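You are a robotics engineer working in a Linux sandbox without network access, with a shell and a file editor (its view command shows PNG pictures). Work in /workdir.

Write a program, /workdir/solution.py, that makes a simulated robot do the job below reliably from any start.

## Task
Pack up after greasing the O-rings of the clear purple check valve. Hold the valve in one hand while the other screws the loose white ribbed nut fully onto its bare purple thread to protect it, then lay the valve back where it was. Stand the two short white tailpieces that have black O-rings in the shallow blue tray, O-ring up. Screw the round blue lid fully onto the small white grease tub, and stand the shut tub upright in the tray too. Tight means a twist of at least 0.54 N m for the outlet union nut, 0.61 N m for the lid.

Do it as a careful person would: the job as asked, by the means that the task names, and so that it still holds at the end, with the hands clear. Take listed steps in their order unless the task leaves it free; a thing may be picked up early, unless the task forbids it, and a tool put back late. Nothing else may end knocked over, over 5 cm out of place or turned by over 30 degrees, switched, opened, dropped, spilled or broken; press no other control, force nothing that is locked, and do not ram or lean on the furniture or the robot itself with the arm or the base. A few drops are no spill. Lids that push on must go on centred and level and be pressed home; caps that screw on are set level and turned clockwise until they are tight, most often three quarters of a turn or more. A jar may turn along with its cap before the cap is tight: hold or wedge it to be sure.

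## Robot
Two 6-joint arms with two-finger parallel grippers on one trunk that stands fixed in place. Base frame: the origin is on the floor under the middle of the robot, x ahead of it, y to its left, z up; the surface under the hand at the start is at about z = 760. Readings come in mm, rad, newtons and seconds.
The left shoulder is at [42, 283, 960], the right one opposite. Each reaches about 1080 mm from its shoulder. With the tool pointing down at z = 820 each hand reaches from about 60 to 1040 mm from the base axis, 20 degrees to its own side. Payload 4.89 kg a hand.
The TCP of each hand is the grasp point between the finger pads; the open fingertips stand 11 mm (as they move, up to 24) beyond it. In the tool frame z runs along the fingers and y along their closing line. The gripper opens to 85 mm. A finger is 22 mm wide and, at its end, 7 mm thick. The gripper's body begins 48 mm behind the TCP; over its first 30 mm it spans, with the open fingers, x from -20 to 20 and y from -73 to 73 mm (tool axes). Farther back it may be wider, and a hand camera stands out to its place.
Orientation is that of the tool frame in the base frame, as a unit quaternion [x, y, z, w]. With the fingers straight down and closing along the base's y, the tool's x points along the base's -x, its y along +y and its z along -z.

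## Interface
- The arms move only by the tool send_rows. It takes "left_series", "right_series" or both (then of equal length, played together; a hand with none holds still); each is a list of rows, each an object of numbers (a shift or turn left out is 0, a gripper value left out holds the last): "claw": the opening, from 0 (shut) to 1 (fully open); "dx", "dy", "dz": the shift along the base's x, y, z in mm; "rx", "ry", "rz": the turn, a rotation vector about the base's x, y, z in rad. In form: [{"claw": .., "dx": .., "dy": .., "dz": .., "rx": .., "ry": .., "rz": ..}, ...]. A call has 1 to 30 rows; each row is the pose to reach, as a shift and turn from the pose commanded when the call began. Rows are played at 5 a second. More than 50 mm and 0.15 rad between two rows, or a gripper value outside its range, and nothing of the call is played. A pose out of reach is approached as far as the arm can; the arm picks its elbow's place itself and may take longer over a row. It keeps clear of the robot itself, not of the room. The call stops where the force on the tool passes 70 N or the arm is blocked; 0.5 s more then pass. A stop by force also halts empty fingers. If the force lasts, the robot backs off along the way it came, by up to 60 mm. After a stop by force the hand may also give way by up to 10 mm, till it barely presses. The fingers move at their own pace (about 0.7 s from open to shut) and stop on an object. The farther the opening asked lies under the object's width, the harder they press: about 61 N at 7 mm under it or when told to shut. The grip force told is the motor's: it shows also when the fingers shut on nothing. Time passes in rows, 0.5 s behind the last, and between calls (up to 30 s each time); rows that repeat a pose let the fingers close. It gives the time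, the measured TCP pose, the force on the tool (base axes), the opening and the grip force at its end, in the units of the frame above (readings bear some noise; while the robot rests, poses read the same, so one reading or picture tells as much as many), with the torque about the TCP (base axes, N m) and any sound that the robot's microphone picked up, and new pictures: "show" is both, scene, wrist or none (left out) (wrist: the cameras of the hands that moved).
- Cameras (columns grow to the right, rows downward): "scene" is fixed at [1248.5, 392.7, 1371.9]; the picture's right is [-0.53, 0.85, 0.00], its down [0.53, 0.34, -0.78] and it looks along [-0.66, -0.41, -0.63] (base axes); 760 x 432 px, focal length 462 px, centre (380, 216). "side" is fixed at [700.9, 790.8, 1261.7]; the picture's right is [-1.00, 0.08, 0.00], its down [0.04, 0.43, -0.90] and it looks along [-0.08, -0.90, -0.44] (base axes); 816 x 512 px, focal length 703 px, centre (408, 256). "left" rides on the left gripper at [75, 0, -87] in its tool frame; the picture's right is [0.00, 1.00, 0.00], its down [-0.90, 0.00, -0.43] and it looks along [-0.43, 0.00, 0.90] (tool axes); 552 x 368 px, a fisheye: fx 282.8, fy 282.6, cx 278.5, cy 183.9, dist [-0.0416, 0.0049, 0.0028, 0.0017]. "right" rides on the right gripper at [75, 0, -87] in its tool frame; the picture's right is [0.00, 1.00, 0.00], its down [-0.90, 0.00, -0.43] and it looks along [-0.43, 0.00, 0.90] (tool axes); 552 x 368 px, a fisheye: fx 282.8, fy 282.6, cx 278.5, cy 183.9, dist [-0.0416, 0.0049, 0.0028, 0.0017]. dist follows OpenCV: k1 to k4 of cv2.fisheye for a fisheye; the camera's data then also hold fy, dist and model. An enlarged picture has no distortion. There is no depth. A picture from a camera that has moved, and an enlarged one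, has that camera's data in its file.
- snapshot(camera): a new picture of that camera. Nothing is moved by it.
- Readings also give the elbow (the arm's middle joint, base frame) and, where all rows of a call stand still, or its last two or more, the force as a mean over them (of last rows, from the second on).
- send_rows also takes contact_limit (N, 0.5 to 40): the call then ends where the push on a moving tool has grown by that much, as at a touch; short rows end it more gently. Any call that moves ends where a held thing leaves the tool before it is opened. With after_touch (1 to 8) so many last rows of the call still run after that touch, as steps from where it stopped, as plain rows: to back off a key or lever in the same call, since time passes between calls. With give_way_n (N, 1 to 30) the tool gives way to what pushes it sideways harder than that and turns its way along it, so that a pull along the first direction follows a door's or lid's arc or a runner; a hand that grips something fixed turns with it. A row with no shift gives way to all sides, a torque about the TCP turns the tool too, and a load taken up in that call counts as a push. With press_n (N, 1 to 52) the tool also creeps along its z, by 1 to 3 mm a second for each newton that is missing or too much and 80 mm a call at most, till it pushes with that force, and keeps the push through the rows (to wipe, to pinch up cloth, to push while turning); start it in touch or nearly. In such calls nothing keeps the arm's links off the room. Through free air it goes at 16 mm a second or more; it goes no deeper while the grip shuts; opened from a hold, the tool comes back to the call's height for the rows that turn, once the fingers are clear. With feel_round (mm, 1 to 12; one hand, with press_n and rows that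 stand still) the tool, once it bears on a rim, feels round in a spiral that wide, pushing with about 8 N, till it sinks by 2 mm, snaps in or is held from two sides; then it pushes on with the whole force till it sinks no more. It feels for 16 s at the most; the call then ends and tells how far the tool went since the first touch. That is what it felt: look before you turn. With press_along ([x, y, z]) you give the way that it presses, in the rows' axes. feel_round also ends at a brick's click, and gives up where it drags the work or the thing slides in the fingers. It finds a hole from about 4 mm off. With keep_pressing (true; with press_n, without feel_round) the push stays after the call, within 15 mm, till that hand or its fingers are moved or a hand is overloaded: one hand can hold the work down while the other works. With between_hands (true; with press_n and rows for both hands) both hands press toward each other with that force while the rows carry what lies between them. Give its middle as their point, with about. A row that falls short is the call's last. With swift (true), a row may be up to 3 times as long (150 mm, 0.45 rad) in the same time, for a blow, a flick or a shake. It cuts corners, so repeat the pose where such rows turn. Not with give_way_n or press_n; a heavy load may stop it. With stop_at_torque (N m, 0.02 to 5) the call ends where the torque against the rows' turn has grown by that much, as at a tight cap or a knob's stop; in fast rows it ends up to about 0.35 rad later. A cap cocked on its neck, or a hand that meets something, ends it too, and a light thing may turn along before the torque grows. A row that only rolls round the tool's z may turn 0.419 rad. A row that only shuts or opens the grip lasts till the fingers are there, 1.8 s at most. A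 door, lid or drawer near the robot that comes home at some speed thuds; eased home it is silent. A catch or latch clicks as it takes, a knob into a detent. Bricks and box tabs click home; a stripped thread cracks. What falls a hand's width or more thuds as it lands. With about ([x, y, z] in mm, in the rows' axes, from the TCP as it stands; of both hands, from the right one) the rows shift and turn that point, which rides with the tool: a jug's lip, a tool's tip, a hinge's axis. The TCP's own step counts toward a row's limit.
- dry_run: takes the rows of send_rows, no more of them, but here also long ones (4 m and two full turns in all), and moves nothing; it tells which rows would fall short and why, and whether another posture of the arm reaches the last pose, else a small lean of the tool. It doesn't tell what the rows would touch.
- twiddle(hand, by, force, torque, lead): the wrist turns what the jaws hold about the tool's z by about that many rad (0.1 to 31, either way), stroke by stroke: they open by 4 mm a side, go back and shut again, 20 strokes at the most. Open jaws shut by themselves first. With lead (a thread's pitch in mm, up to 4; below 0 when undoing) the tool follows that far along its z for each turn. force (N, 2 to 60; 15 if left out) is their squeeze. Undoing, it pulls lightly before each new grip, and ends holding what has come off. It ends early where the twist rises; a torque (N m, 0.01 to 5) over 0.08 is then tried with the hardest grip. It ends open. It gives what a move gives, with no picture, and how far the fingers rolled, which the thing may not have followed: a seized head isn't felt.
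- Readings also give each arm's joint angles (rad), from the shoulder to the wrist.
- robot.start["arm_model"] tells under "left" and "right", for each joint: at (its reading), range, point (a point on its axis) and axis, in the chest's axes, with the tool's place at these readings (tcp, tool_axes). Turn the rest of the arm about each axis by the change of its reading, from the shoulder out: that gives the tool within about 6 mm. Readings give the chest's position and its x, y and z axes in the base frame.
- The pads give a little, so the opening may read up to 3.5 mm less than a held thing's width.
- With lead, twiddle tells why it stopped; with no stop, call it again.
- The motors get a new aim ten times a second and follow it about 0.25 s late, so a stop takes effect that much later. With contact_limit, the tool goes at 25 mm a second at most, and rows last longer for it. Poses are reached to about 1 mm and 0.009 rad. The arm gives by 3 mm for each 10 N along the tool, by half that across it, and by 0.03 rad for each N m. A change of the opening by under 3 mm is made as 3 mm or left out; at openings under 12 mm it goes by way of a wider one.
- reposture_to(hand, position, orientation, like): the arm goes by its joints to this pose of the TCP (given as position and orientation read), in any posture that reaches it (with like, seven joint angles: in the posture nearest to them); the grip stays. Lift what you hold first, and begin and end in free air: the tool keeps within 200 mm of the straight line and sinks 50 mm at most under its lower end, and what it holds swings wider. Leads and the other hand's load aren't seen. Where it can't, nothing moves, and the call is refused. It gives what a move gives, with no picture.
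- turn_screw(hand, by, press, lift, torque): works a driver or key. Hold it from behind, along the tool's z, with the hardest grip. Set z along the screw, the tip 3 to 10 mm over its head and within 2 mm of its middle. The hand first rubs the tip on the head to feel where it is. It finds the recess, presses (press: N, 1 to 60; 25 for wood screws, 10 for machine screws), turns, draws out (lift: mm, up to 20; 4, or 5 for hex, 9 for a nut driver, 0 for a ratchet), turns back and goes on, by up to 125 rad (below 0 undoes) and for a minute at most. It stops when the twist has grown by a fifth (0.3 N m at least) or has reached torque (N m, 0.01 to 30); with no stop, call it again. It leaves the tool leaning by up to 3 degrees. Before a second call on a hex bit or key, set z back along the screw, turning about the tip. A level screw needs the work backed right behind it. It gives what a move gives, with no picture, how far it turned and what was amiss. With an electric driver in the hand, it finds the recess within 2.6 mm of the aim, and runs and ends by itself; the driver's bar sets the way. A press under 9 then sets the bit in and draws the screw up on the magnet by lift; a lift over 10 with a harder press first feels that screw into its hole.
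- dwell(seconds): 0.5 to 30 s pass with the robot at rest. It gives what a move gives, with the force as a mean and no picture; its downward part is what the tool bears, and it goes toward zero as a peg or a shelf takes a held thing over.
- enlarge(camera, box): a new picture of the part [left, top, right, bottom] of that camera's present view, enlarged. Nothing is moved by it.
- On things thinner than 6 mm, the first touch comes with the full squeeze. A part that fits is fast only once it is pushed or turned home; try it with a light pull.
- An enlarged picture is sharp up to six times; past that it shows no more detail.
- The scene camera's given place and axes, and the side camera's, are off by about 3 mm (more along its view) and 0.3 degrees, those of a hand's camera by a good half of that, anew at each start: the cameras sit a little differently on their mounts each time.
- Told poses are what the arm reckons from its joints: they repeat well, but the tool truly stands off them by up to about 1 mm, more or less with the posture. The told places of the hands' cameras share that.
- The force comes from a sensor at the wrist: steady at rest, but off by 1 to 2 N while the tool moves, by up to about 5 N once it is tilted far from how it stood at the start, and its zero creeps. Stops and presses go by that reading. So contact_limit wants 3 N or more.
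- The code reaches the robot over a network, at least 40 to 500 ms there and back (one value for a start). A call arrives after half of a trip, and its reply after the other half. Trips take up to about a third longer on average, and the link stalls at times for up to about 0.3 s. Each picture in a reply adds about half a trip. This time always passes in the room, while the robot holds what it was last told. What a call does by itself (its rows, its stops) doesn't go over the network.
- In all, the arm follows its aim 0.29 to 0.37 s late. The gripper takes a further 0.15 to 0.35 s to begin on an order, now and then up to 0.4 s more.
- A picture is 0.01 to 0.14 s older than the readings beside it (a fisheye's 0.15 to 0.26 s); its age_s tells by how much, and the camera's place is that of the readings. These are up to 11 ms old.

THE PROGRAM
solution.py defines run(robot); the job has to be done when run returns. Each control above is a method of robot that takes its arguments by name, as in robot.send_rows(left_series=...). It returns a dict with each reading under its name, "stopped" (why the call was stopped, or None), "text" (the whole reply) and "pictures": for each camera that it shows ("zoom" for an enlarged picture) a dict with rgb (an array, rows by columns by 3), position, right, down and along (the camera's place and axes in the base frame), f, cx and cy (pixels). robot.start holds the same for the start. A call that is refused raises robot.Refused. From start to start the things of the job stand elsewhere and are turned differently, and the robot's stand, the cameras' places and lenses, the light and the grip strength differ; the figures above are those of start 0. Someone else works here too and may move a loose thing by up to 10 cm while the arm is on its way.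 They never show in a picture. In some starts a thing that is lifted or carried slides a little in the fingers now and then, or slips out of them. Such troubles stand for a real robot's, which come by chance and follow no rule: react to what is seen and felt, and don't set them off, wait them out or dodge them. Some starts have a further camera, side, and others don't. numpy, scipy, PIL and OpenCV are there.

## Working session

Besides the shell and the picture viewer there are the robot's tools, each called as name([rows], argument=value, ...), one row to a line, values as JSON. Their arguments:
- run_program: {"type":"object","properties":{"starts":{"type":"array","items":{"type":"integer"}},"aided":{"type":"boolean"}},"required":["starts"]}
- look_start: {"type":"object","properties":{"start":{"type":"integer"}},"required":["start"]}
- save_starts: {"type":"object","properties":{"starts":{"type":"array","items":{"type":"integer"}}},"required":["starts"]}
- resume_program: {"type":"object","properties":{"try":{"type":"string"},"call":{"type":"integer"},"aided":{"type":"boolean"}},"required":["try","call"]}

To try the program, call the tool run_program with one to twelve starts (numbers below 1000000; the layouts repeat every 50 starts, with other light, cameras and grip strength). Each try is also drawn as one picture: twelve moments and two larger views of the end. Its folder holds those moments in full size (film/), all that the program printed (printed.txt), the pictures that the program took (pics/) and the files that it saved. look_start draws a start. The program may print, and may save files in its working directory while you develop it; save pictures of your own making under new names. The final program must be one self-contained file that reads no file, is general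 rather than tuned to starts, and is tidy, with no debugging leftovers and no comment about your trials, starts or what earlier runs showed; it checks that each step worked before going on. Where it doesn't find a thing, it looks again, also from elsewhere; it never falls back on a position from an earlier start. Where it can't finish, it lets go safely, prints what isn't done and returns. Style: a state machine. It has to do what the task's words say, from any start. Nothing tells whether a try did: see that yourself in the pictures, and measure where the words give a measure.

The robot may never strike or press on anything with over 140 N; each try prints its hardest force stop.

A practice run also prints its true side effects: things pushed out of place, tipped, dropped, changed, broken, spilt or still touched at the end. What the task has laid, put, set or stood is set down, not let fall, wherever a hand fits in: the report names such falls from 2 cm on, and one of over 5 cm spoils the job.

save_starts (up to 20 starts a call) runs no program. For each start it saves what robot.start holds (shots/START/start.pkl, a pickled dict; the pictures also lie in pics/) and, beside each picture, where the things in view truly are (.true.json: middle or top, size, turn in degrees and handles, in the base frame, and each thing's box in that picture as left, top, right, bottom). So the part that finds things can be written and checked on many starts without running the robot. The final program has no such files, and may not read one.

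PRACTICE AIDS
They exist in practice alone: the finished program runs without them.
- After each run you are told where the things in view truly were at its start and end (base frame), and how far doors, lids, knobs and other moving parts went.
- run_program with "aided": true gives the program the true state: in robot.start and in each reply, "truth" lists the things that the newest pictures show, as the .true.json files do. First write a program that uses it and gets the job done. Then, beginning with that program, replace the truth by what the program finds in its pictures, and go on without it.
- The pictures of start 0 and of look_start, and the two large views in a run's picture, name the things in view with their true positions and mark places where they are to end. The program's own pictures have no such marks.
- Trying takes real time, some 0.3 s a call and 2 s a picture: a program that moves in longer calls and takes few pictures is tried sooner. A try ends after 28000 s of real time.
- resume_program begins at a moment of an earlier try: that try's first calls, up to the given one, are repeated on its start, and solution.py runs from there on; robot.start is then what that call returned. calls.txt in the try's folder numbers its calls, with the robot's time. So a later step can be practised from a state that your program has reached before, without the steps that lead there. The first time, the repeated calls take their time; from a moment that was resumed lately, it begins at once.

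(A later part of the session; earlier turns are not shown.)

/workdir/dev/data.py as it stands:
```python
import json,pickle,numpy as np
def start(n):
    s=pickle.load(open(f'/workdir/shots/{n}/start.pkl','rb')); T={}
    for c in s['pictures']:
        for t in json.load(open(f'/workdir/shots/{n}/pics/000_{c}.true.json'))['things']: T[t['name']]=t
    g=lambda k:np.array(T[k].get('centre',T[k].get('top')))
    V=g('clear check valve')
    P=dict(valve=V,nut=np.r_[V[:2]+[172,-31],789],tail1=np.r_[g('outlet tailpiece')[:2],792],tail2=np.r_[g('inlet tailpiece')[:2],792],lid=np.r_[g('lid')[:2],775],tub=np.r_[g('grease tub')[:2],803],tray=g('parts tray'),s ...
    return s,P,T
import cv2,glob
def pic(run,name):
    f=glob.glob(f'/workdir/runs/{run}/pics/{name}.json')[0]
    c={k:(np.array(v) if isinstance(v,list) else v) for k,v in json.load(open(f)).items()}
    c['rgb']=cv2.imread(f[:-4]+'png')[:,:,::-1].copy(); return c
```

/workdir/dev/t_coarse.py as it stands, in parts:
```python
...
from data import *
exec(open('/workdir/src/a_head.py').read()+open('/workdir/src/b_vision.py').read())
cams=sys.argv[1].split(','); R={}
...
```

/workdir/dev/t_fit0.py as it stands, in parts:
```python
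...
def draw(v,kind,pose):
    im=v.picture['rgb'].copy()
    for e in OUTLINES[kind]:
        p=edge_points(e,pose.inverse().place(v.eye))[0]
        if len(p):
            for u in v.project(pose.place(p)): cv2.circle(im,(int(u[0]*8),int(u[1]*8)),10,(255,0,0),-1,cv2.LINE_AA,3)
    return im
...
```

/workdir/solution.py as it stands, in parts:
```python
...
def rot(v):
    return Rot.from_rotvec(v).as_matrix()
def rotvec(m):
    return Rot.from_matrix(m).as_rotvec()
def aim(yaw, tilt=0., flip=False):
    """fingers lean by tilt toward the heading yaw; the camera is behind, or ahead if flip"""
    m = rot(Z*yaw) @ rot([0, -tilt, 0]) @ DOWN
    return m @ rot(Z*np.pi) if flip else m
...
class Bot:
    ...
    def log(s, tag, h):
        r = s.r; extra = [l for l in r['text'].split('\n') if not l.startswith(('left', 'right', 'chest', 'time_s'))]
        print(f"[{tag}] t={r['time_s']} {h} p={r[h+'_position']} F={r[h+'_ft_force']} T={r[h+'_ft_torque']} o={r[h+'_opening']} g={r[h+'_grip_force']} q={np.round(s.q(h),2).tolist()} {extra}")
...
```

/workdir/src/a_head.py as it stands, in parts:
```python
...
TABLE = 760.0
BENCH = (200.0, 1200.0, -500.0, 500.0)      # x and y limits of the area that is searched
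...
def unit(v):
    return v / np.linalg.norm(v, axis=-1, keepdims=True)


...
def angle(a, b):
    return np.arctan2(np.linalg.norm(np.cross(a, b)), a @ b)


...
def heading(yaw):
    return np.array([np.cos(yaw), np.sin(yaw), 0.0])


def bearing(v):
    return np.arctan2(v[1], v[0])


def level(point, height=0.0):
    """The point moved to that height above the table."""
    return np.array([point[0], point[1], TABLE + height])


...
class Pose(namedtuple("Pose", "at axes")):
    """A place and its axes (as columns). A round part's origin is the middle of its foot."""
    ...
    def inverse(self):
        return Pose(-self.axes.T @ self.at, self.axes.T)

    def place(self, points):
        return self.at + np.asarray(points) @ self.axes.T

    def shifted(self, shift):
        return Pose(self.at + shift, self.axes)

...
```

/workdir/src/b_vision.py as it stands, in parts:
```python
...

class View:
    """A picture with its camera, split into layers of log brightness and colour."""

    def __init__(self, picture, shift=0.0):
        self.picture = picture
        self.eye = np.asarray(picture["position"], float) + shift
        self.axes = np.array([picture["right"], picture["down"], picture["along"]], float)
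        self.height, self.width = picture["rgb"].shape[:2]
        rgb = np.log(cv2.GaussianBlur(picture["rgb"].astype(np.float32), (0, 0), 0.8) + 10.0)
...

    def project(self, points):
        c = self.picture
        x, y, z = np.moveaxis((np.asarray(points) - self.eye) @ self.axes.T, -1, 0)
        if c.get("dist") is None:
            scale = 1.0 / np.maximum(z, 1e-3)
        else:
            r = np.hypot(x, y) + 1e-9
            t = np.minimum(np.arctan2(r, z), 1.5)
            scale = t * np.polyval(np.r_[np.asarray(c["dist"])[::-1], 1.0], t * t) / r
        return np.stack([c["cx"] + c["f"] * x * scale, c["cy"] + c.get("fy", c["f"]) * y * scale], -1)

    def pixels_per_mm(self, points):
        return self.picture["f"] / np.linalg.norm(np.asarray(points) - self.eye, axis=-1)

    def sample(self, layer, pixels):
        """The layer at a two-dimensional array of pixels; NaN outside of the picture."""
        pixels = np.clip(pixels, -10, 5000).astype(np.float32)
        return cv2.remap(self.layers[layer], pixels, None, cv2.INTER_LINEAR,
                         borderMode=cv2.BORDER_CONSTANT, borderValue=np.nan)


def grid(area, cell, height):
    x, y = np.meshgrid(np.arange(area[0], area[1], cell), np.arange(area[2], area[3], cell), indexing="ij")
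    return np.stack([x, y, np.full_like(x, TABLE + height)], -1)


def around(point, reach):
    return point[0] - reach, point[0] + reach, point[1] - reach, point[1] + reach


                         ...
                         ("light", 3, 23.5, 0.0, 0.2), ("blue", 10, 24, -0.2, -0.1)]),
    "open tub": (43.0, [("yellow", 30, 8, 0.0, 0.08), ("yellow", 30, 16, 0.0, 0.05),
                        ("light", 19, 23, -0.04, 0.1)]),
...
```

```bash
cd /workdir
python3 - <<'E'
p='/workdir/src/b_vision.py'; s=open(p).read()
a=s.index('class View:'); b=s.index('    def project(self')
s=s[:a]+'''class Camera:
    """A pinhole or fisheye camera; its pose has the picture's right, down and along as axes."""

    def __init__(self, lens, pose=None):
        self.picture = lens
        self.pose = pose or Pose(np.asarray(lens["position"], float),
                                 np.array([lens["right"], lens["down"], lens["along"]], float).T)
        self.eye = self.pose.at
        self.height, self.width = lens["rgb"].shape[:2]

'''+s[b:]
s=s.replace('(np.asarray(points) - self.eye) @ self.axes.T','(np.asarray(points) - self.eye) @ self.pose.axes')
s=s.replace('''    def sample(self, layer, pixels):''','''    def box(self, point, radius):
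        """The part of the picture that shows a ball round the point, or None if it is out of sight."""
        size = np.array([self.width, self.height])
        middle, half = self.project(point), max(40.0, radius * self.pixels_per_mm(point))
        low, high = np.maximum(middle - half, 0), np.minimum(middle + half, size)
        return [int(v) for v in (*low, *high)] if np.all(high - low > 30) else None


class View(Camera):
    """A picture, split into layers of log brightness and colour with the colour cast taken out."""

    def __init__(self, picture, error=0.0):
        pose = Camera(picture).pose
        super().__init__(picture, pose.shifted(-error))
        rgb = np.log(cv2.GaussianBlur(picture["rgb"].astype(np.float32), (0, 0), 0.8) + 10.0)
        light = rgb.mean(axis=2)
        r, g, b = np.moveaxis(rgb - np.median(rgb[light >= np.percentile(light, 65)], axis=0), 2, 0)
        self.layers = {"light": (r + g + b) / 3, "blue": b - r, "yellow": np.minimum(r, g) - b,
                       "purple": np.minimum(r - g + 0.08, (b - g) / 2),
                       "colour": np.maximum(np.maximum(r, g), b) - np.minimum(np.minimum(r, g), b)}

    def sample(self, layer, pixels):''')
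open(p,'w').write(s)
E
cat > src/d_arm.py <<'E'
# ---------------------------------------------------------------- arms

FULL_OPENING = 85.0
ROLL_LIMIT = 2.85           # how far the last joint is used, either way
CRUISE = TABLE + 135.0      # an empty hand travels at this height or above it


class Mishap(Exception):
    """A step did not work out; the job goes on from a new look at the bench."""


def tip_length(opening):
    """How far the fingertips stand beyond the TCP."""
    return np.sqrt(57.8 ** 2 - (opening / 2 - 5.4) ** 2) - 33.4


class Kinematics:
    def __init__(self, model, chest):
        self.used = [i for i, axis in enumerate(model["axis"]) if np.any(axis)]
        self.rest = np.array(model["at"])[self.used]
        self.limits = np.array(model["range"])[self.used] + [0.1, -0.1]
        self.limits[2, 0] = 0.27            # keep the elbow a little bent
        self.points = chest.place(np.array(model["point"])[self.used])
        self.axes = unit(np.array(model["axis"])[self.used] @ chest.axes.T)
        self.tool = chest * Pose(np.array(model["tcp"]), rot(rotvec(np.array(model["tool_axes"]).T)))

    def forward(self, joints):
        """The tool's pose, and a point on and the direction of each joint's axis."""
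        moved = Pose(np.zeros(3), np.eye(3))
        points, axes = [], []
        for turn, point, axis in zip(rot(self.axes * (joints - self.rest)[:, None]), self.points, self.axes):
            points.append(moved.place(point))
            axes.append(moved.axes @ axis)
            moved = moved * Pose(point - turn @ point, turn)
        return moved * self.tool, np.array(points), np.array(axes)

    def solve(self, target):
        """Joint angles for the pose, with the elbow up and the wrist outward, or None."""
        joints = self.rest.copy()
        for _ in range(30):
            pose, points, axes = self.forward(joints)
            error = np.r_[(target.at - pose.at) / 300, np.cross(pose.z, target.z)]
            jacobian = np.vstack([np.cross(axes, pose.at - points).T / 300, axes.T - np.outer(pose.z, axes @ pose.z)])[:, :5]
            if np.abs(error).max() < 1e-3:
                roll = rotvec(target.axes @ pose.axes.T) @ axes[5]
                joints[5] = (joints[5] + roll + np.pi) % (2 * np.pi) - np.pi
                return joints if np.all((joints > self.limits[:, 0]) & (joints < self.limits[:, 1])) else None
            step = np.linalg.solve(jacobian.T @ jacobian + 1e-3 * np.eye(5), jacobian.T @ error)
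            joints[:5] += step * min(1.0, 0.6 / np.abs(step).max())
            joints[2] = max(joints[2], 0.15)
        return None


class Link:
    """The robot, with its newest readings."""

    def __init__(self, robot):
        self.robot = robot
        self.readings = robot.start

    def call(self, control, **arguments):
        try:
            reply = getattr(self.robot, control)(**arguments)
        except self.robot.Refused as refusal:
            raise Mishap(f"{control} was refused: {refusal}") from refusal
        if "left_position" in reply:
            self.readings = reply
        return reply

    def picture(self, camera, box=None):
        if box is None:
            return self.call("snapshot", camera=camera)["pictures"][camera]
        return self.call("enlarge", camera=camera, box=box)["pictures"]["zoom"]


class Hand:
    def __init__(self, link, name):
        start = link.robot.start
        self.link, self.name = link, name
        self.side = 1.0 if name == "left" else -1.0
        chest = Pose(np.array(start["chest position"]), np.array(start["chest axes"]).T)
        self.arm = Kinematics(start["arm_model"][name], chest)
        self.base = self.arm.points[0]
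        self.roll_sense = np.sign(self.arm.axes[5] @ self.arm.tool.z)
        self.lens = start["pictures"][name]
        self.mount = self.pose.inverse() * Camera(self.lens).pose
        self.camera_error = np.zeros(3)     # told minus true place of the camera, in the tool's axes
        self.load = None                    # the thing in the fingers
        self.grip = None                    # its pose in the tool's axes

    def reading(self, name):
        return np.array(self.link.readings[f"{self.name}_{name}"], float)

    @property
    def pose(self):
        return Pose(self.reading("position"), Rotation.from_quat(self.reading("orientation")).as_matrix())

    @property
    def joints(self):
        return self.reading("joint angles")[self.arm.used]

    @property
    def opening(self):
        return float(self.reading("opening"))

    @property
    def roll(self):
        """The last joint's angle, growing as the tool turns a right-hand thread on."""
        return self.roll_sense * self.joints[5]

    def with_roll(self, pose, roll):
        """The pose turned about the tool's z so that the last joint stands at that roll."""
        for turn in (0.0, 1.0):
            turned = Pose(pose.at, pose.axes @ rot(Z * turn))
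            joints = self.arm.solve(turned)
            if joints is not None:
                return Pose(pose.at, turned.axes @ rot(Z * (roll - self.roll_sense * joints[5])))
        raise Mishap(f"the {self.name} hand cannot reach {pose.at.round()}")

    def look(self, point=None, radius=None):
        """The hand camera's view: whole, or enlarged round the point."""
        box = None if point is None else Camera(self.lens, self.pose * self.mount).box(point, radius)
        return View(self.link.picture(self.name, box), self.pose.axes @ self.camera_error)

    def send(self, rows, **options):
        """Play rows; returns why they were stopped, if they were."""
        stopped = self.link.call("send_rows", **{f"{self.name}_series": rows}, **options)["stopped"]
        if self.load and self.opening < self.load.part.width - 12:
            raise Mishap(f"the {self.load.name} slipped out of the {self.name} hand")
        return stopped

    def play(self, poses, opening=None, settle=1, **options):
        """Go through the poses, one a row, and rest at the last for some rows."""
        poses = list(poses) + [poses[-1]] * settle
        for first in range(0, len(poses), 30):
            origin, turn, rows = self.pose, np.zeros(3), []
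            for pose in poses[first:first + 30]:
                turn, before = rotvec(pose.axes @ origin.axes.T), turn
                if np.linalg.norm(turn - before) > np.pi:
                    turn = turn - 2 * np.pi * unit(turn)
                rows.append(dict(zip(("dx", "dy", "dz", "rx", "ry", "rz"), map(float, (*(pose.at - origin.at), *turn)))))
                if opening is not None:
                    rows[-1]["claw"] = float(np.clip(opening / FULL_OPENING, 0, 1))
            stopped = self.send(rows, **options)
            if stopped:
                return stopped
        return None

    def line(self, start, end, step):
        """Poses along a straight line; a large turn is made the way that the joints allow."""
        turn = rotvec(end.axes @ start.axes.T)
        shares = np.linspace(0, 1, 17)
        joints = [self.arm.solve(start), self.arm.solve(end)] if np.linalg.norm(turn) > 0.4 else None
        if joints is None:
            axes = [rot(u * turn) @ start.axes for u in shares]
        elif joints[1] is None:
            raise Mishap(f"the {self.name} hand cannot reach {end.at.round()}")
        else:
            first = self.joints if joints[0] is None else joints[0]
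            axes = [self.arm.forward(first + u * (joints[1] - first))[0].axes for u in shares]
            axes[0], axes[-1] = start.axes, end.axes
        turns = [rotvec(b @ a.T) for a, b in zip(axes, axes[1:])]
        count = int(max(1, np.ceil(np.linalg.norm(end.at - start.at) / step),
                        np.ceil(16 * np.linalg.norm(turns, axis=1).max() / 0.13)))
        poses = []
        for u in np.arange(1, count + 1) / count:
            k = min(int(16 * u), 15)
            poses.append(Pose(start.at + u * (end.at - start.at), rot((16 * u - k) * turns[k]) @ axes[k]))
        return poses

    def move(self, *targets, opening=None, settle=1):
        """Straight lines through free air."""
        poses, start = [], self.pose
        for target in targets:
            poses += self.line(start, target, 30.0 if self.load else 42.0)
            start = target
        stopped = self.play(poses, opening, settle)
        if stopped or np.linalg.norm(self.pose.at - start.at) > 8:
            raise Mishap(f"the {self.name} hand did not get to {start.at.round()}: {stopped}")

    def travel(self, target, height=CRUISE, **options):
        """Rise to the height if need be, cross over, and come down to the target."""
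        ends = [pose.shifted(Z * (height - pose.at[2])) for pose in (self.pose, target) if pose.at[2] < height - 3]
        self.move(*ends, target, **options)

    def align(self, target, tolerance=0.3):
        """Go to a pose nearby and trim away what is left of the error."""
        for _ in range(3):
            self.move(target, settle=2)
            if np.linalg.norm(self.pose.at - target.at) < tolerance:
                break

    def feel(self, target, limit=5.0):
        """Go slowly toward the target; tells whether something was touched on the way."""
        return bool(self.play(self.line(self.pose, target, 4.0), contact_limit=limit))

    def fingers(self, opening):
        self.play([self.pose], opening)

    def twist(self, by, step, **options):
        """Roll about the tool's z; returns how far it went and whether it was stopped."""
        begun, z, count = self.roll, self.pose.z, int(np.ceil(abs(by) / step))
        rows = [dict(zip(("rx", "ry", "rz"), map(float, z * by * k / count))) for k in range(1, count + 1)]
        stopped = self.send(rows, **options)
        return self.roll - begun, bool(stopped)

    def torque(self):
        """The twist about the tool's z at rest; positive where it resists screwing on."""
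        self.link.call("dwell", seconds=0.5)
        return float(-self.reading("ft_torque") @ self.pose.z)

    def let_go(self, margin=11.0):
        self.load = self.grip = None
        self.fingers(self.opening + margin)


E
cat > src/e_room.py <<'E'
# ---------------------------------------------------------------- things and the room between them

# width: between the fingers. radius, height: the room it takes. pinch: where the pads take it,
# above its foot. tips: how far above its foot the fingertips stay.
Part = namedtuple("Part", "width radius height pinch tips")

PARTS = {
    "valve": Part(60.5, 31.0, 61.0, 30.5, 12.0),
    "nut": Part(61.5, 31.5, 29.0, 14.5, 3.5),
    "tailpiece": Part(49.4, 25.0, 32.0, 29.0, 17.0),
    "lid": Part(54.0, 27.0, 15.0, 8.0, 2.0),
    "open tub": Part(48.6, 32.0, 43.0, 37.0, 30.0),
    "tub": Part(54.0, 32.0, 46.5, 39.5, 31.5),
    "tray": Part(120.0, 0.0, 20.0, 0.0, 0.0),
}
TRAY_INSIDE = np.array([82.0, 57.0])    # half length and half width
TRAY_FLOOR = 4.0
VALVE_ENDS = (-76.0, 63.0)              # along its axis, from the middle of its body
VALVE_PINCH = 10.0
TILTS = np.radians([0, 6, 12, 18, 24, 29, 34, 39, 45])


class Thing:
    def __init__(self, name, kind):
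        self.name, self.kind = name, kind
        self.pose = None        # unknown till it has been spotted

    @property
    def part(self):
        return PARTS[self.kind]

    @property
    def top(self):
        return self.pose.at if self.kind == "valve" else self.pose.place(self.part.height * Z)

    def posts(self):
        """Upright cylinders (x, y, radius, top) that cover the thing."""
        part, pose = self.part, self.pose
        if self.kind == "valve":
            return [(*pose.place(s * Z)[:2], part.radius + 2, pose.at[2] + part.radius) for s in np.linspace(-58, 52, 7)]
        if self.kind == "tray":
            u, v = TRAY_INSIDE + 1.5
            rim = [(a, b, 0) for a in np.linspace(-u, u, 29) for b in (-v, v)]
            rim += [(a, b, 0) for a in (-u, u) for b in np.linspace(-v, v, 21)]
            return [(*point[:2], 2.0, TABLE + part.height) for point in pose.place(rim)]
        return [(*pose.at[:2], part.radius, pose.at[2] + part.height)]


def find_clutter(views):
    """Posts for whatever coloured or dark stands on the bench: the space that no view sees through."""
    plain = []
    for view in views:
        odd = ((view.layers["colour"] > 0.3) | (view.layers["light"] < -0.9)).astype(np.uint8)
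        view.layers["odd"] = cv2.morphologyEx(odd, cv2.MORPH_CLOSE, np.ones((9, 9), np.uint8)).astype(np.float32)
    heights = np.arange(15.0, 170.0, 10.0)
    for height in heights:
        points = grid(BENCH, 6.0, height)
        odd = np.array([view.sample("odd", view.project(points)) for view in views])
        plain.append(np.any(odd < 0.3, axis=0) | (np.sum(odd >= 0.3, axis=0) < 2))
    solid = ~np.array(plain)
    tops = np.max(solid * heights[:, None, None], axis=0)
    keep = solid[:7].any(axis=0) & (solid.sum(axis=0) > 1)
    return np.c_[points[keep][:, :2], np.full(keep.sum(), 6.0), TABLE + tops[keep] + 12.0]


def clearance(balls, posts):
    """The smallest gap between balls (x, y, z, radius) that come down from above and the posts."""
    beside = np.linalg.norm(balls[:, None, :2] - posts[None, :, :2], axis=2) - posts[:, 2]
    above = balls[:, 2, None] - posts[:, 3]
    gaps = np.where(above > 0, np.hypot(np.maximum(beside, 0), above), beside) - balls[:, 3, None]
    return float(np.min(gaps, initial=100.0))


def hand_balls(hand, pose, joints, opening):
    """Balls that outline the fingers, the gripper with its camera, and the wrist."""
    tip, half = tip_length(opening), opening / 2
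    quarter = [(11, half, tip_length(opening - 10), 0), (11, half + 7, tip, 0), (0, half + 7, tip, 0),
               (6, half + 10, tip - 22, 6), (6, half + 17, tip - 45, 9), (8, half + 19, -60, 12), (8, 22, -60, 12)]
    balls = [(i * x, j * y, z, r) for x, y, z, r in quarter for i in (-1, 1) for j in (-1, 1)]
    balls = np.array(balls + [(0, 0, -110, 42), (0, 0, -170, 42), (78, 0, -92, 24), (-48, 0, -105, 32)], float)
    balls[:, :3] = pose.place(balls[:, :3])
    _, points, axes = hand.arm.forward(joints)
    wrist = [points[5], points[4], points[3], (points[3] + points[4]) / 2, (2 * points[3] + points[2]) / 3]
    return np.vstack([balls, np.c_[wrist, np.full(5, 58.0)]])


def pinch_pose(part, foot, axes):
    """The tool's pose with these axes on a part that stands at foot."""
    tilt = angle(axes[:, 2], -Z)
    depth = max(4.5, (part.pinch - part.tips - 11.0 * np.sin(tilt)) / np.cos(tilt))
    return Pose(foot + part.pinch * Z - (tip_length(part.width) - depth) * axes[:, 2], axes)


def best_pose(hand, poses, opening, posts):
    """Of the poses that the hand can come down to, the freest and handiest, as (cost, pose)."""
    best = np.inf, None
    for pose in poses:
        joints = hand.arm.solve(pose)
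        if joints is None or hand.arm.solve(pose.shifted(75.0 * Z)) is None:
            continue
        near = posts[np.linalg.norm(posts[:, :2] - pose.at[:2], axis=1) < 420]
        gap = clearance(hand_balls(hand, pose, joints, opening), near)
        cost = (max(0.0, 16 - gap) + 5 * max(0.0, 2 - gap) + 12 * max(0.0, 0.55 - joints[2])
                + 0.5 * abs(joints[5] - hand.joints[5]))
        if cost < best[0]:
            best = cost, pose
    return best


def headings(hand, point, tilt):
    """Headings worth trying: any for an upright tool, outward ones for a leaning one."""
    outward = bearing(point - hand.base)
    return outward + np.radians(np.arange(-180, 180, 15) if tilt < 0.05 else np.arange(-75, 76, 12.5))


def tilt_needed(hand, points):
    """About how far the tool has to lean outward to reach down to the points."""
    reaches = np.hypot(800 + 100 * np.cos(TILTS) + 242 * np.sin(TILTS), 133)
    distance = np.linalg.norm(points[..., :2] - hand.base[:2], axis=-1)
    return np.interp(distance, np.r_[reaches, reaches[-1] + 100], np.r_[TILTS, 4.0])


def plan_slots(tray, jobs, posts):
    """Places in the tray for the jobs (part, hand, greatest tilt), in their order.

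    They keep off the walls, off each other and off the posts, leave room for the fingers,
    and need as little lean of the tool as may be.
    """
    random = np.random.default_rng(0)
    margins = np.array([[min(part.radius, part.width / 2 + 5.0) if part.height > 40 else part.radius - 3] for part, _, _ in jobs])
    margins = np.array([[part.radius - (3.5 if part is PARTS["tailpiece"] else 0)] for part, _, _ in jobs])
    room = TRAY_INSIDE - margins
    places = random.uniform(-1, 1, (6000, len(jobs), 2)) * room
    for spread in (12.0, 6.0, 3.0, 1.5, 0.0):
        spots = tray.place(np.pad(places, ((0, 0), (0, 0), (0, 1))))[..., :2]
        gaps = list(np.min(room - np.abs(places), axis=2).T + 2.0)
        cost = np.zeros(len(places))
        others = [(post[:2], post[2]) for post in posts]
        for k, (part, hand, greatest) in enumerate(jobs):
            spot = spots[:, k]
            tilt = tilt_needed(hand, spot)
            cost += 9 * tilt + 80 * np.maximum(0, tilt - min(greatest, 0.62))
            gaps += [np.linalg.norm(spot - at, axis=1) - part.radius - radius for at, radius in others]
            if others:
                outward = bearing((tray.at - hand.base))
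                sides = [(part.width / 2 + 7) * heading(outward + np.pi / 2 + a)[:2] for a in np.radians([-30, -15, 15, 30])]
                gaps.append(np.max([np.min([np.linalg.norm(spot + s * side - at, axis=1) - radius - 8
                                            for at, radius in others for s in (-1, 1)], axis=0) for side in sides], axis=0))
            others.append((spot, part.radius))
        cost += np.sum(np.exp(np.minimum((9.0 - np.array(gaps)) / 2.5, 20)), axis=0)
        order = np.argsort(cost)
        places = np.repeat(places[order[:60]], 50, axis=0)
        places = np.clip(places + random.normal(0, 1, places.shape) * spread, -room, room)
    return [level(spot, TRAY_FLOOR) for spot in spots[order[0]]]


def free_spot(wish, posts, reach=90.0, enough=110.0):
    """A place on the table near the wish that is far from the posts."""
    points = grid(around(wish, reach), 10.0, 0.0).reshape(-1, 3)
    gaps = np.min(np.linalg.norm(points[:, None, :2] - posts[:, :2], axis=2) - posts[:, 2], axis=1, initial=enough)
    return points[np.argmax(gaps - 0.25 * np.linalg.norm(points[:, :2] - wish[:2], axis=1))]


E
sed -i '/margins = np.array(\[\[min(part.radius/d' src/e_room.py
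cat > dev/t_plan.py <<'E'
import sys,time; sys.path.insert(0,'/workdir/dev')
from data import *
exec(''.join(open(f'/workdir/src/{f}.py').read() for f in ('a_head','b_vision','c_fit','d_arm','e_room')))
class R: pass
for n in (0,6,37,18,20,32):
    s,P,T=start(n); r=R(); r.start=s; link=Link(r); L,Rt=Hand(link,'left'),Hand(link,'right')
    tray=Thing('tray','tray'); tray.pose=Pose(level(P['tray']),rot(Z*np.radians(T['parts tray']['yaw'])))
    t=time.time()
    hs=[min((L,Rt),key=lambda h:max(tilt_needed(h,P[k]),tilt_needed(h,P['tray']))) for k in ('tail1','tail2')]
    jobs=[(PARTS['tailpiece'],hs[0],9),(PARTS['tailpiece'],hs[1],9),(PARTS['tub'],L,9)]
    sl=plan_slots(tray.pose,jobs,[])
    print(n,[h.name for h in hs],[tray.pose.inverse().place(x)[:2].round().tolist() for x in sl],[round(float(np.degrees(tilt_needed(j[1],x)))) for j,x in zip(jobs,sl)],round(time.time()-t,2))
    posts=tray.posts()
    t=time.time(); cl=find_clutter([View(p) for p in s['pictures'].values()]); near=cl[np.linalg.norm(cl[:,:2]-P['sign'][:2],axis=1)<70]
    print('   clutter',len(cl),len(near),near[:,3].max(),round(time.time()-t,2))
    for (part,h,_),x in zip(jobs,sl):
        t=time.time(); out=[]
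        for tilt in TILTS:
            c,p=best_pose(h,[pinch_pose(part,x,aim(y,tilt,tilt>0)) for y in headings(h,x,tilt)],part.width+11,np.vstack([posts,near]))
            out.append(round(c,1))
        print('   ',[float(o) for o in out],round(time.time()-t,2))
        posts.append((x[0],x[1],part.radius,x[2]+part.height))
E
python3 dev/t_plan.py
```

```text
0 ['left', 'left'] [[51.0, -26.0], [23.0, 27.0], [-38.0, -15.0]] [0, 13, 9] 0.03
   clutter 3181 57 927.0 0.21
    [19.8, 13.5, 13.3, 13.4, 13.4, 13.4, 13.5, 13.4, 13.4] 0.24
    [inf, inf, inf, 2.9, 3.9, 13.0, 14.6, 18.9, 28.6] 0.36
    [inf, inf, 4.9, 1.1, 1.0, 1.0, 0.8, 0.8, 0.8] 0.36
6 ['left', 'left'] [[-49.0, -30.0], [-57.0, 32.0], [3.0, 10.0]] [23, 19, 42] 0.03
   clutter 4282 63 867.0 0.17
    [inf, inf, inf, inf, 15.6, 14.2, 13.7, 13.6, 14.5] 0.41
    [inf, inf, inf, inf, 16.6, 14.7, 15.8, 20.2, 15.8] 0.42
    [inf, inf, inf, inf, inf, inf, inf, 8.5, 32.4] 0.47
37 ['left', 'left'] [[-35.0, 28.0], [-54.0, -29.0], [26.0, -13.0]] [17, 6, 29] 0.03
   clutter 3212 67 867.0 0.17
    [inf, inf, inf, 11.7, 7.3, 6.2, 6.0, 5.8, 7.2] 0.39
    [inf, inf, 17.6, 17.1, 16.4, 15.2, 14.8, 14.6, 14.7] 0.31
    [inf, inf, inf, inf, inf, 2.3, 1.4, 1.6, 3.5] 0.6
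18 ['right', 'left'] [[52.0, 26.0], [20.0, -27.0], [-39.0, 15.0]] [0, 0, 2] 0.04
   clutter 6263 57 867.0 0.22
    [17.7, 13.9, 13.9, 13.8, 13.7, 13.5, 13.3, 13.1, 13.2] 0.33
    [0.3, 2.5, 3.4, 2.7, 1.5, 1.3, 1.5, 1.5, 4.8] 0.23
    [inf, 1.2, 0.9, 0.8, 0.8, 0.6, 0.6, 0.6, 0.6] 0.24
20 ['left', 'left'] [[-17.0, -24.0], [-51.0, 27.0], [40.0, 17.0]] [35, 16, 25] 0.03
   clutter 5350 67 857.0 0.16
    [inf, inf, inf, inf, inf, inf, 2.3, 1.3, 9.0] 0.46
    [inf, inf, inf, 15.1, 14.1, 14.3, 14.4, 14.4, 14.6] 0.38
    [inf, inf, inf, inf, 5.5, 1.6, 1.4, 1.8, 2.5] 0.47
32 ['left', 'left'] [[52.0, -28.0], [21.0, 26.0], [-38.0, -13.0]] [7, 24, 27] 0.03
   clutter 2744 68 867.0 0.15
    [inf, inf, 17.8, 14.8, 13.7, 13.8, 13.9, 14.0, 14.2] 0.31
    [inf, inf, inf, inf, 5.4, 2.2, 1.2, 3.3, 13.1] 0.42
    [inf, inf, inf, inf, inf, 6.4, 3.3, 2.1, 2.0] 0.42
```

```bash
cd /workdir && ls && ls src dev runs && cat src/a_head.py src/b_vision.py
```

```text
dev
pics
runs
shots
solution.py
src
start0
view
dev:
base.py
data.py
e1.py
e2.py
e3.py
geo.py
pics.py
sheet.py
t_coarse.py
t_fit0.py
t_plan.py

runs:
003_start0
004_start0
005_start0
006_start1
006_start4
006_start6
006_start9

src:
a_head.py
b_vision.py
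c_fit.py
d_arm.py
e_room.py
"""Pack up after greasing a check valve's O-rings.

The left hand holds the valve upright while the right screws the loose nut on, and lays it
back. The two tailpieces go into the tray. The left hand screws the lid onto the tub, tightens
it while the right holds the tub, and stands the tub in the tray.

Lengths are in mm, angles in rad, forces in N and torques in N m, all in the base frame.
"""
from collections import Counter, namedtuple

import cv2
import numpy as np
from scipy.spatial.transform import Rotation

X, Y, Z = np.eye(3)
TABLE = 760.0
BENCH = (200.0, 1200.0, -500.0, 500.0)      # x and y limits of the area that is searched


# ---------------------------------------------------------------- geometry

def unit(v):
    return v / np.linalg.norm(v, axis=-1, keepdims=True)


def rot(vector):
    return Rotation.from_rotvec(vector).as_matrix()


def rotvec(matrix):
    return Rotation.from_matrix(matrix).as_rotvec()


def angle(a, b):
    return np.arctan2(np.linalg.norm(np.cross(a, b)), a @ b)


def swing(a, b):
    """The shortest rotation that takes direction a to direction b."""
    normal = np.cross(a, b)
    if np.linalg.norm(normal) < 1e-9:
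        normal = np.cross(a, X if abs(a[0]) < 0.9 else Y)
    return rot(unit(normal) * angle(a, b))


def heading(yaw):
    return np.array([np.cos(yaw), np.sin(yaw), 0.0])


def bearing(v):
    return np.arctan2(v[1], v[0])


def level(point, height=0.0):
    """The point moved to that height above the table."""
    return np.array([point[0], point[1], TABLE + height])


def apart(a, b):
    return np.hypot(a[0] - b[0], a[1] - b[1])


def aim(yaw, tilt=0.0, camera_ahead=False):
    """Tool axes whose fingers lean by tilt from straight down toward the heading yaw."""
    axes = rot(Z * yaw) @ rot(-Y * tilt) @ np.diag([-1.0, 1.0, -1.0])
    return axes @ np.diag([-1.0, -1.0, 1.0]) if camera_ahead else axes


class Pose(namedtuple("Pose", "at axes")):
    """A place and its axes (as columns). A round part's origin is the middle of its foot."""

    @property
    def z(self):
        return self.axes[:, 2]

    def __mul__(self, other):
        return Pose(self.at + self.axes @ other.at, self.axes @ other.axes)

    def inverse(self):
        return Pose(-self.axes.T @ self.at, self.axes.T)

    def place(self, points):
        return self.at + np.asarray(points) @ self.axes.T

    def shifted(self, shift):
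        return Pose(self.at + shift, self.axes)

    def turned(self, turn, about):
        return Pose(about + turn @ (self.at - about), turn @ self.axes)


def standing(at, axis=Z):
    return Pose(np.asarray(at, float), swing(Z, axis))


# ---------------------------------------------------------------- pictures

class Camera:
    """A pinhole or fisheye camera; its pose has the picture's right, down and along as axes."""

    def __init__(self, lens, pose=None):
        self.picture = lens
        self.pose = pose or Pose(np.asarray(lens["position"], float),
                                 np.array([lens["right"], lens["down"], lens["along"]], float).T)
        self.eye = self.pose.at
        self.height, self.width = lens["rgb"].shape[:2]

    def project(self, points):
        c = self.picture
        x, y, z = np.moveaxis((np.asarray(points) - self.eye) @ self.pose.axes, -1, 0)
        if c.get("dist") is None:
            scale = 1.0 / np.maximum(z, 1e-3)
        else:
            r = np.hypot(x, y) + 1e-9
            t = np.minimum(np.arctan2(r, z), 1.5)
            scale = t * np.polyval(np.r_[np.asarray(c["dist"])[::-1], 1.0], t * t) / r
        return np.stack([c["cx"] + c["f"] * x * scale, c["cy"] + c.get("fy", c["f"]) * y * scale], -1)

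    def pixels_per_mm(self, points):
        return self.picture["f"] / np.linalg.norm(np.asarray(points) - self.eye, axis=-1)

    def box(self, point, radius):
        """The part of the picture that shows a ball round the point, or None if it is out of sight."""
        size = np.array([self.width, self.height])
        middle, half = self.project(point), max(40.0, radius * self.pixels_per_mm(point))
        low, high = np.maximum(middle - half, 0), np.minimum(middle + half, size)
        return [int(v) for v in (*low, *high)] if np.all(high - low > 30) else None


class View(Camera):
    """A picture, split into layers of log brightness and colour with the colour cast taken out."""

    def __init__(self, picture, error=0.0):
        pose = Camera(picture).pose
        super().__init__(picture, pose.shifted(-error))
        rgb = np.log(cv2.GaussianBlur(picture["rgb"].astype(np.float32), (0, 0), 0.8) + 10.0)
        light = rgb.mean(axis=2)
        r, g, b = np.moveaxis(rgb - np.median(rgb[light >= np.percentile(light, 65)], axis=0), 2, 0)
        self.layers = {"light": (r + g + b) / 3, "blue": b - r, "yellow": np.minimum(r, g) - b,
                       "purple": np.minimum(r - g + 0.08, (b - g) / 2),
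                       "colour": np.maximum(np.maximum(r, g), b) - np.minimum(np.minimum(r, g), b)}

    def sample(self, layer, pixels):
        """The layer at a two-dimensional array of pixels; NaN outside of the picture."""
        pixels = np.clip(pixels, -10, 5000).astype(np.float32)
        return cv2.remap(self.layers[layer], pixels, None, cv2.INTER_LINEAR,
                         borderMode=cv2.BORDER_CONSTANT, borderValue=np.nan)


def grid(area, cell, height):
    x, y = np.meshgrid(np.arange(area[0], area[1], cell), np.arange(area[2], area[3], cell), indexing="ij")
    return np.stack([x, y, np.full_like(x, TABLE + height)], -1)


def around(point, reach):
    return point[0] - reach, point[0] + reach, point[1] - reach, point[1] + reach


# How a standing part's top face looks: its height, and tests of the form (layer, radius a,
# radius b, none, full), met as layer(b) - layer(a) rises from none to full all round.
PATTERNS = {
    "nut": (29.0, [("light", 18, 25.5, 0.0, 0.25), ("light", 8, 25.5, 0.0, 0.25),
                   ("yellow", 10, 26, -0.07, -0.03), ("blue", 10, 26, -0.2, -0.1)]),
    "tailpiece": (32.0, [("light", 10, 17, 0.0, 0.35), ("light", 21, 17, -0.1, 0.1),
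                         ("light", 3, 23.5, 0.0, 0.2), ("blue", 10, 24, -0.2, -0.1)]),
    "open tub": (43.0, [("yellow", 30, 8, 0.0, 0.08), ("yellow", 30, 16, 0.0, 0.05),
                        ("light", 19, 23, -0.04, 0.1)]),
    "lid": (15.0, [("blue", 40, 22, 0.1, 0.5), ("blue", 40, 8, 0.1, 0.5), ("blue", 31, 24, -0.1, 0.3)]),
    "tub": (46.5, [("blue", 40, 22, 0.1, 0.5), ("blue", 40, 8, 0.1, 0.5), ("blue", 31, 24, -0.1, 0.3)]),
}


def spot_round(view, kind, area, cell=2.0, count=4):
    """Places in the area where a part of this kind seems to stand, as (score, pose)."""
    height, tests = PATTERNS[kind]
    margin = int(np.ceil(41 / cell))
    points = grid(np.add(area, margin * cell * np.array([-1, 1, -1, 1])), cell, height)
    pixels = view.project(points)
    inner = points[margin:-margin, margin:-margin]
    score = np.ones(inner.shape[:2], np.float32)
    for layer, a, b, none, full in tests:
        plane = cv2.GaussianBlur(view.sample(layer, pixels), (3, 3), 0.8 / cell)
        met = np.zeros_like(score)
        for turn in np.arange(16) * np.pi / 8:
            rings = []
            for radius in (a, b):
                i, j = margin + radius / cell * heading(turn)[:2]
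                rings.append(cv2.warpAffine(plane, np.array([[1, 0, -j], [0, 1, -i]]), score.shape[::-1]))
            met += np.nan_to_num(np.clip((rings[1] - rings[0] - none) / (full - none), -1, 1)) / 16
        score *= np.maximum(met, 0)
    found = []
    smooth = cv2.GaussianBlur(score, (0, 0), 1.2 / cell)
    for _ in range(count):
        best = np.unravel_index(np.argmax(smooth), score.shape)
        if score[best] < 0.15:
            break
        found.append((float(score[best]), standing(level(inner[best]))))
        smooth[np.linalg.norm(inner - inner[best], axis=2) < 35] = score[best] = 0
    return found


def blobs(view, layer, threshold, area, height, gap):
    """The patches of a colour on a level plane, as the (x, y) of their cells of 2 by 2 mm."""
    points = grid(area, 2.0, height)
    mask = (np.nan_to_num(view.sample(layer, view.project(points))) > threshold).astype(np.uint8)
    mask = cv2.morphologyEx(mask, cv2.MORPH_OPEN, np.ones((2, 2), np.uint8))
    mask = cv2.morphologyEx(mask, cv2.MORPH_CLOSE, cv2.getStructuringElement(cv2.MORPH_ELLIPSE, (gap, gap)))
    count, labels, stats, _ = cv2.connectedComponentsWithStats(mask)
    return [points[labels == i][:, :2].astype(np.float32) for i in range(1, count) if stats[i, cv2.CC_STAT_AREA] > 300]


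def rectangle(cells):
    """Middle, length, width and heading of the smallest rectangle round the cells."""
    middle, (length, width), degrees = cv2.minAreaRect(cells)
    if length < width:
        return middle, width, length, np.radians(degrees + 90)
    return middle, length, width, np.radians(degrees)


def spot_tray(view, area):
    found = []
    for cells in blobs(view, "blue", 0.4, area, 12.0, 3):
        middle, length, width, yaw = rectangle(cells)
        score = np.exp(-((length - 175) / 35) ** 2 - ((width - 125) / 35) ** 2) * min(1, 4 * len(cells) / (length * width))
        found.append((score, Pose(level(middle), rot(Z * yaw))))
    return found


def spot_valve(view, area):
    """Lying valves; which end is which is left to the outline."""
    found = []
    for cells in blobs(view, "purple", 0.06, area, 30.5, 15):
        middle, length, width, _ = rectangle(cells)
        yaw = bearing(np.linalg.eigh(np.cov(cells.T))[1][:, 1])
        score = np.exp(-((length - 120) / 50) ** 2 - ((width - 62) / 35) ** 2)
        found.append((score, standing(level(middle, 30.5), heading(yaw))))
    return found


def spot(view, kind, area):
    if kind == "tray":
        found = spot_tray(view, area)
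    elif kind == "valve":
        found = spot_valve(view, area)
    else:
        found = spot_round(view, kind, area)
    return sorted((f for f in found if f[0] > 0.15), key=lambda f: -f[0])
```

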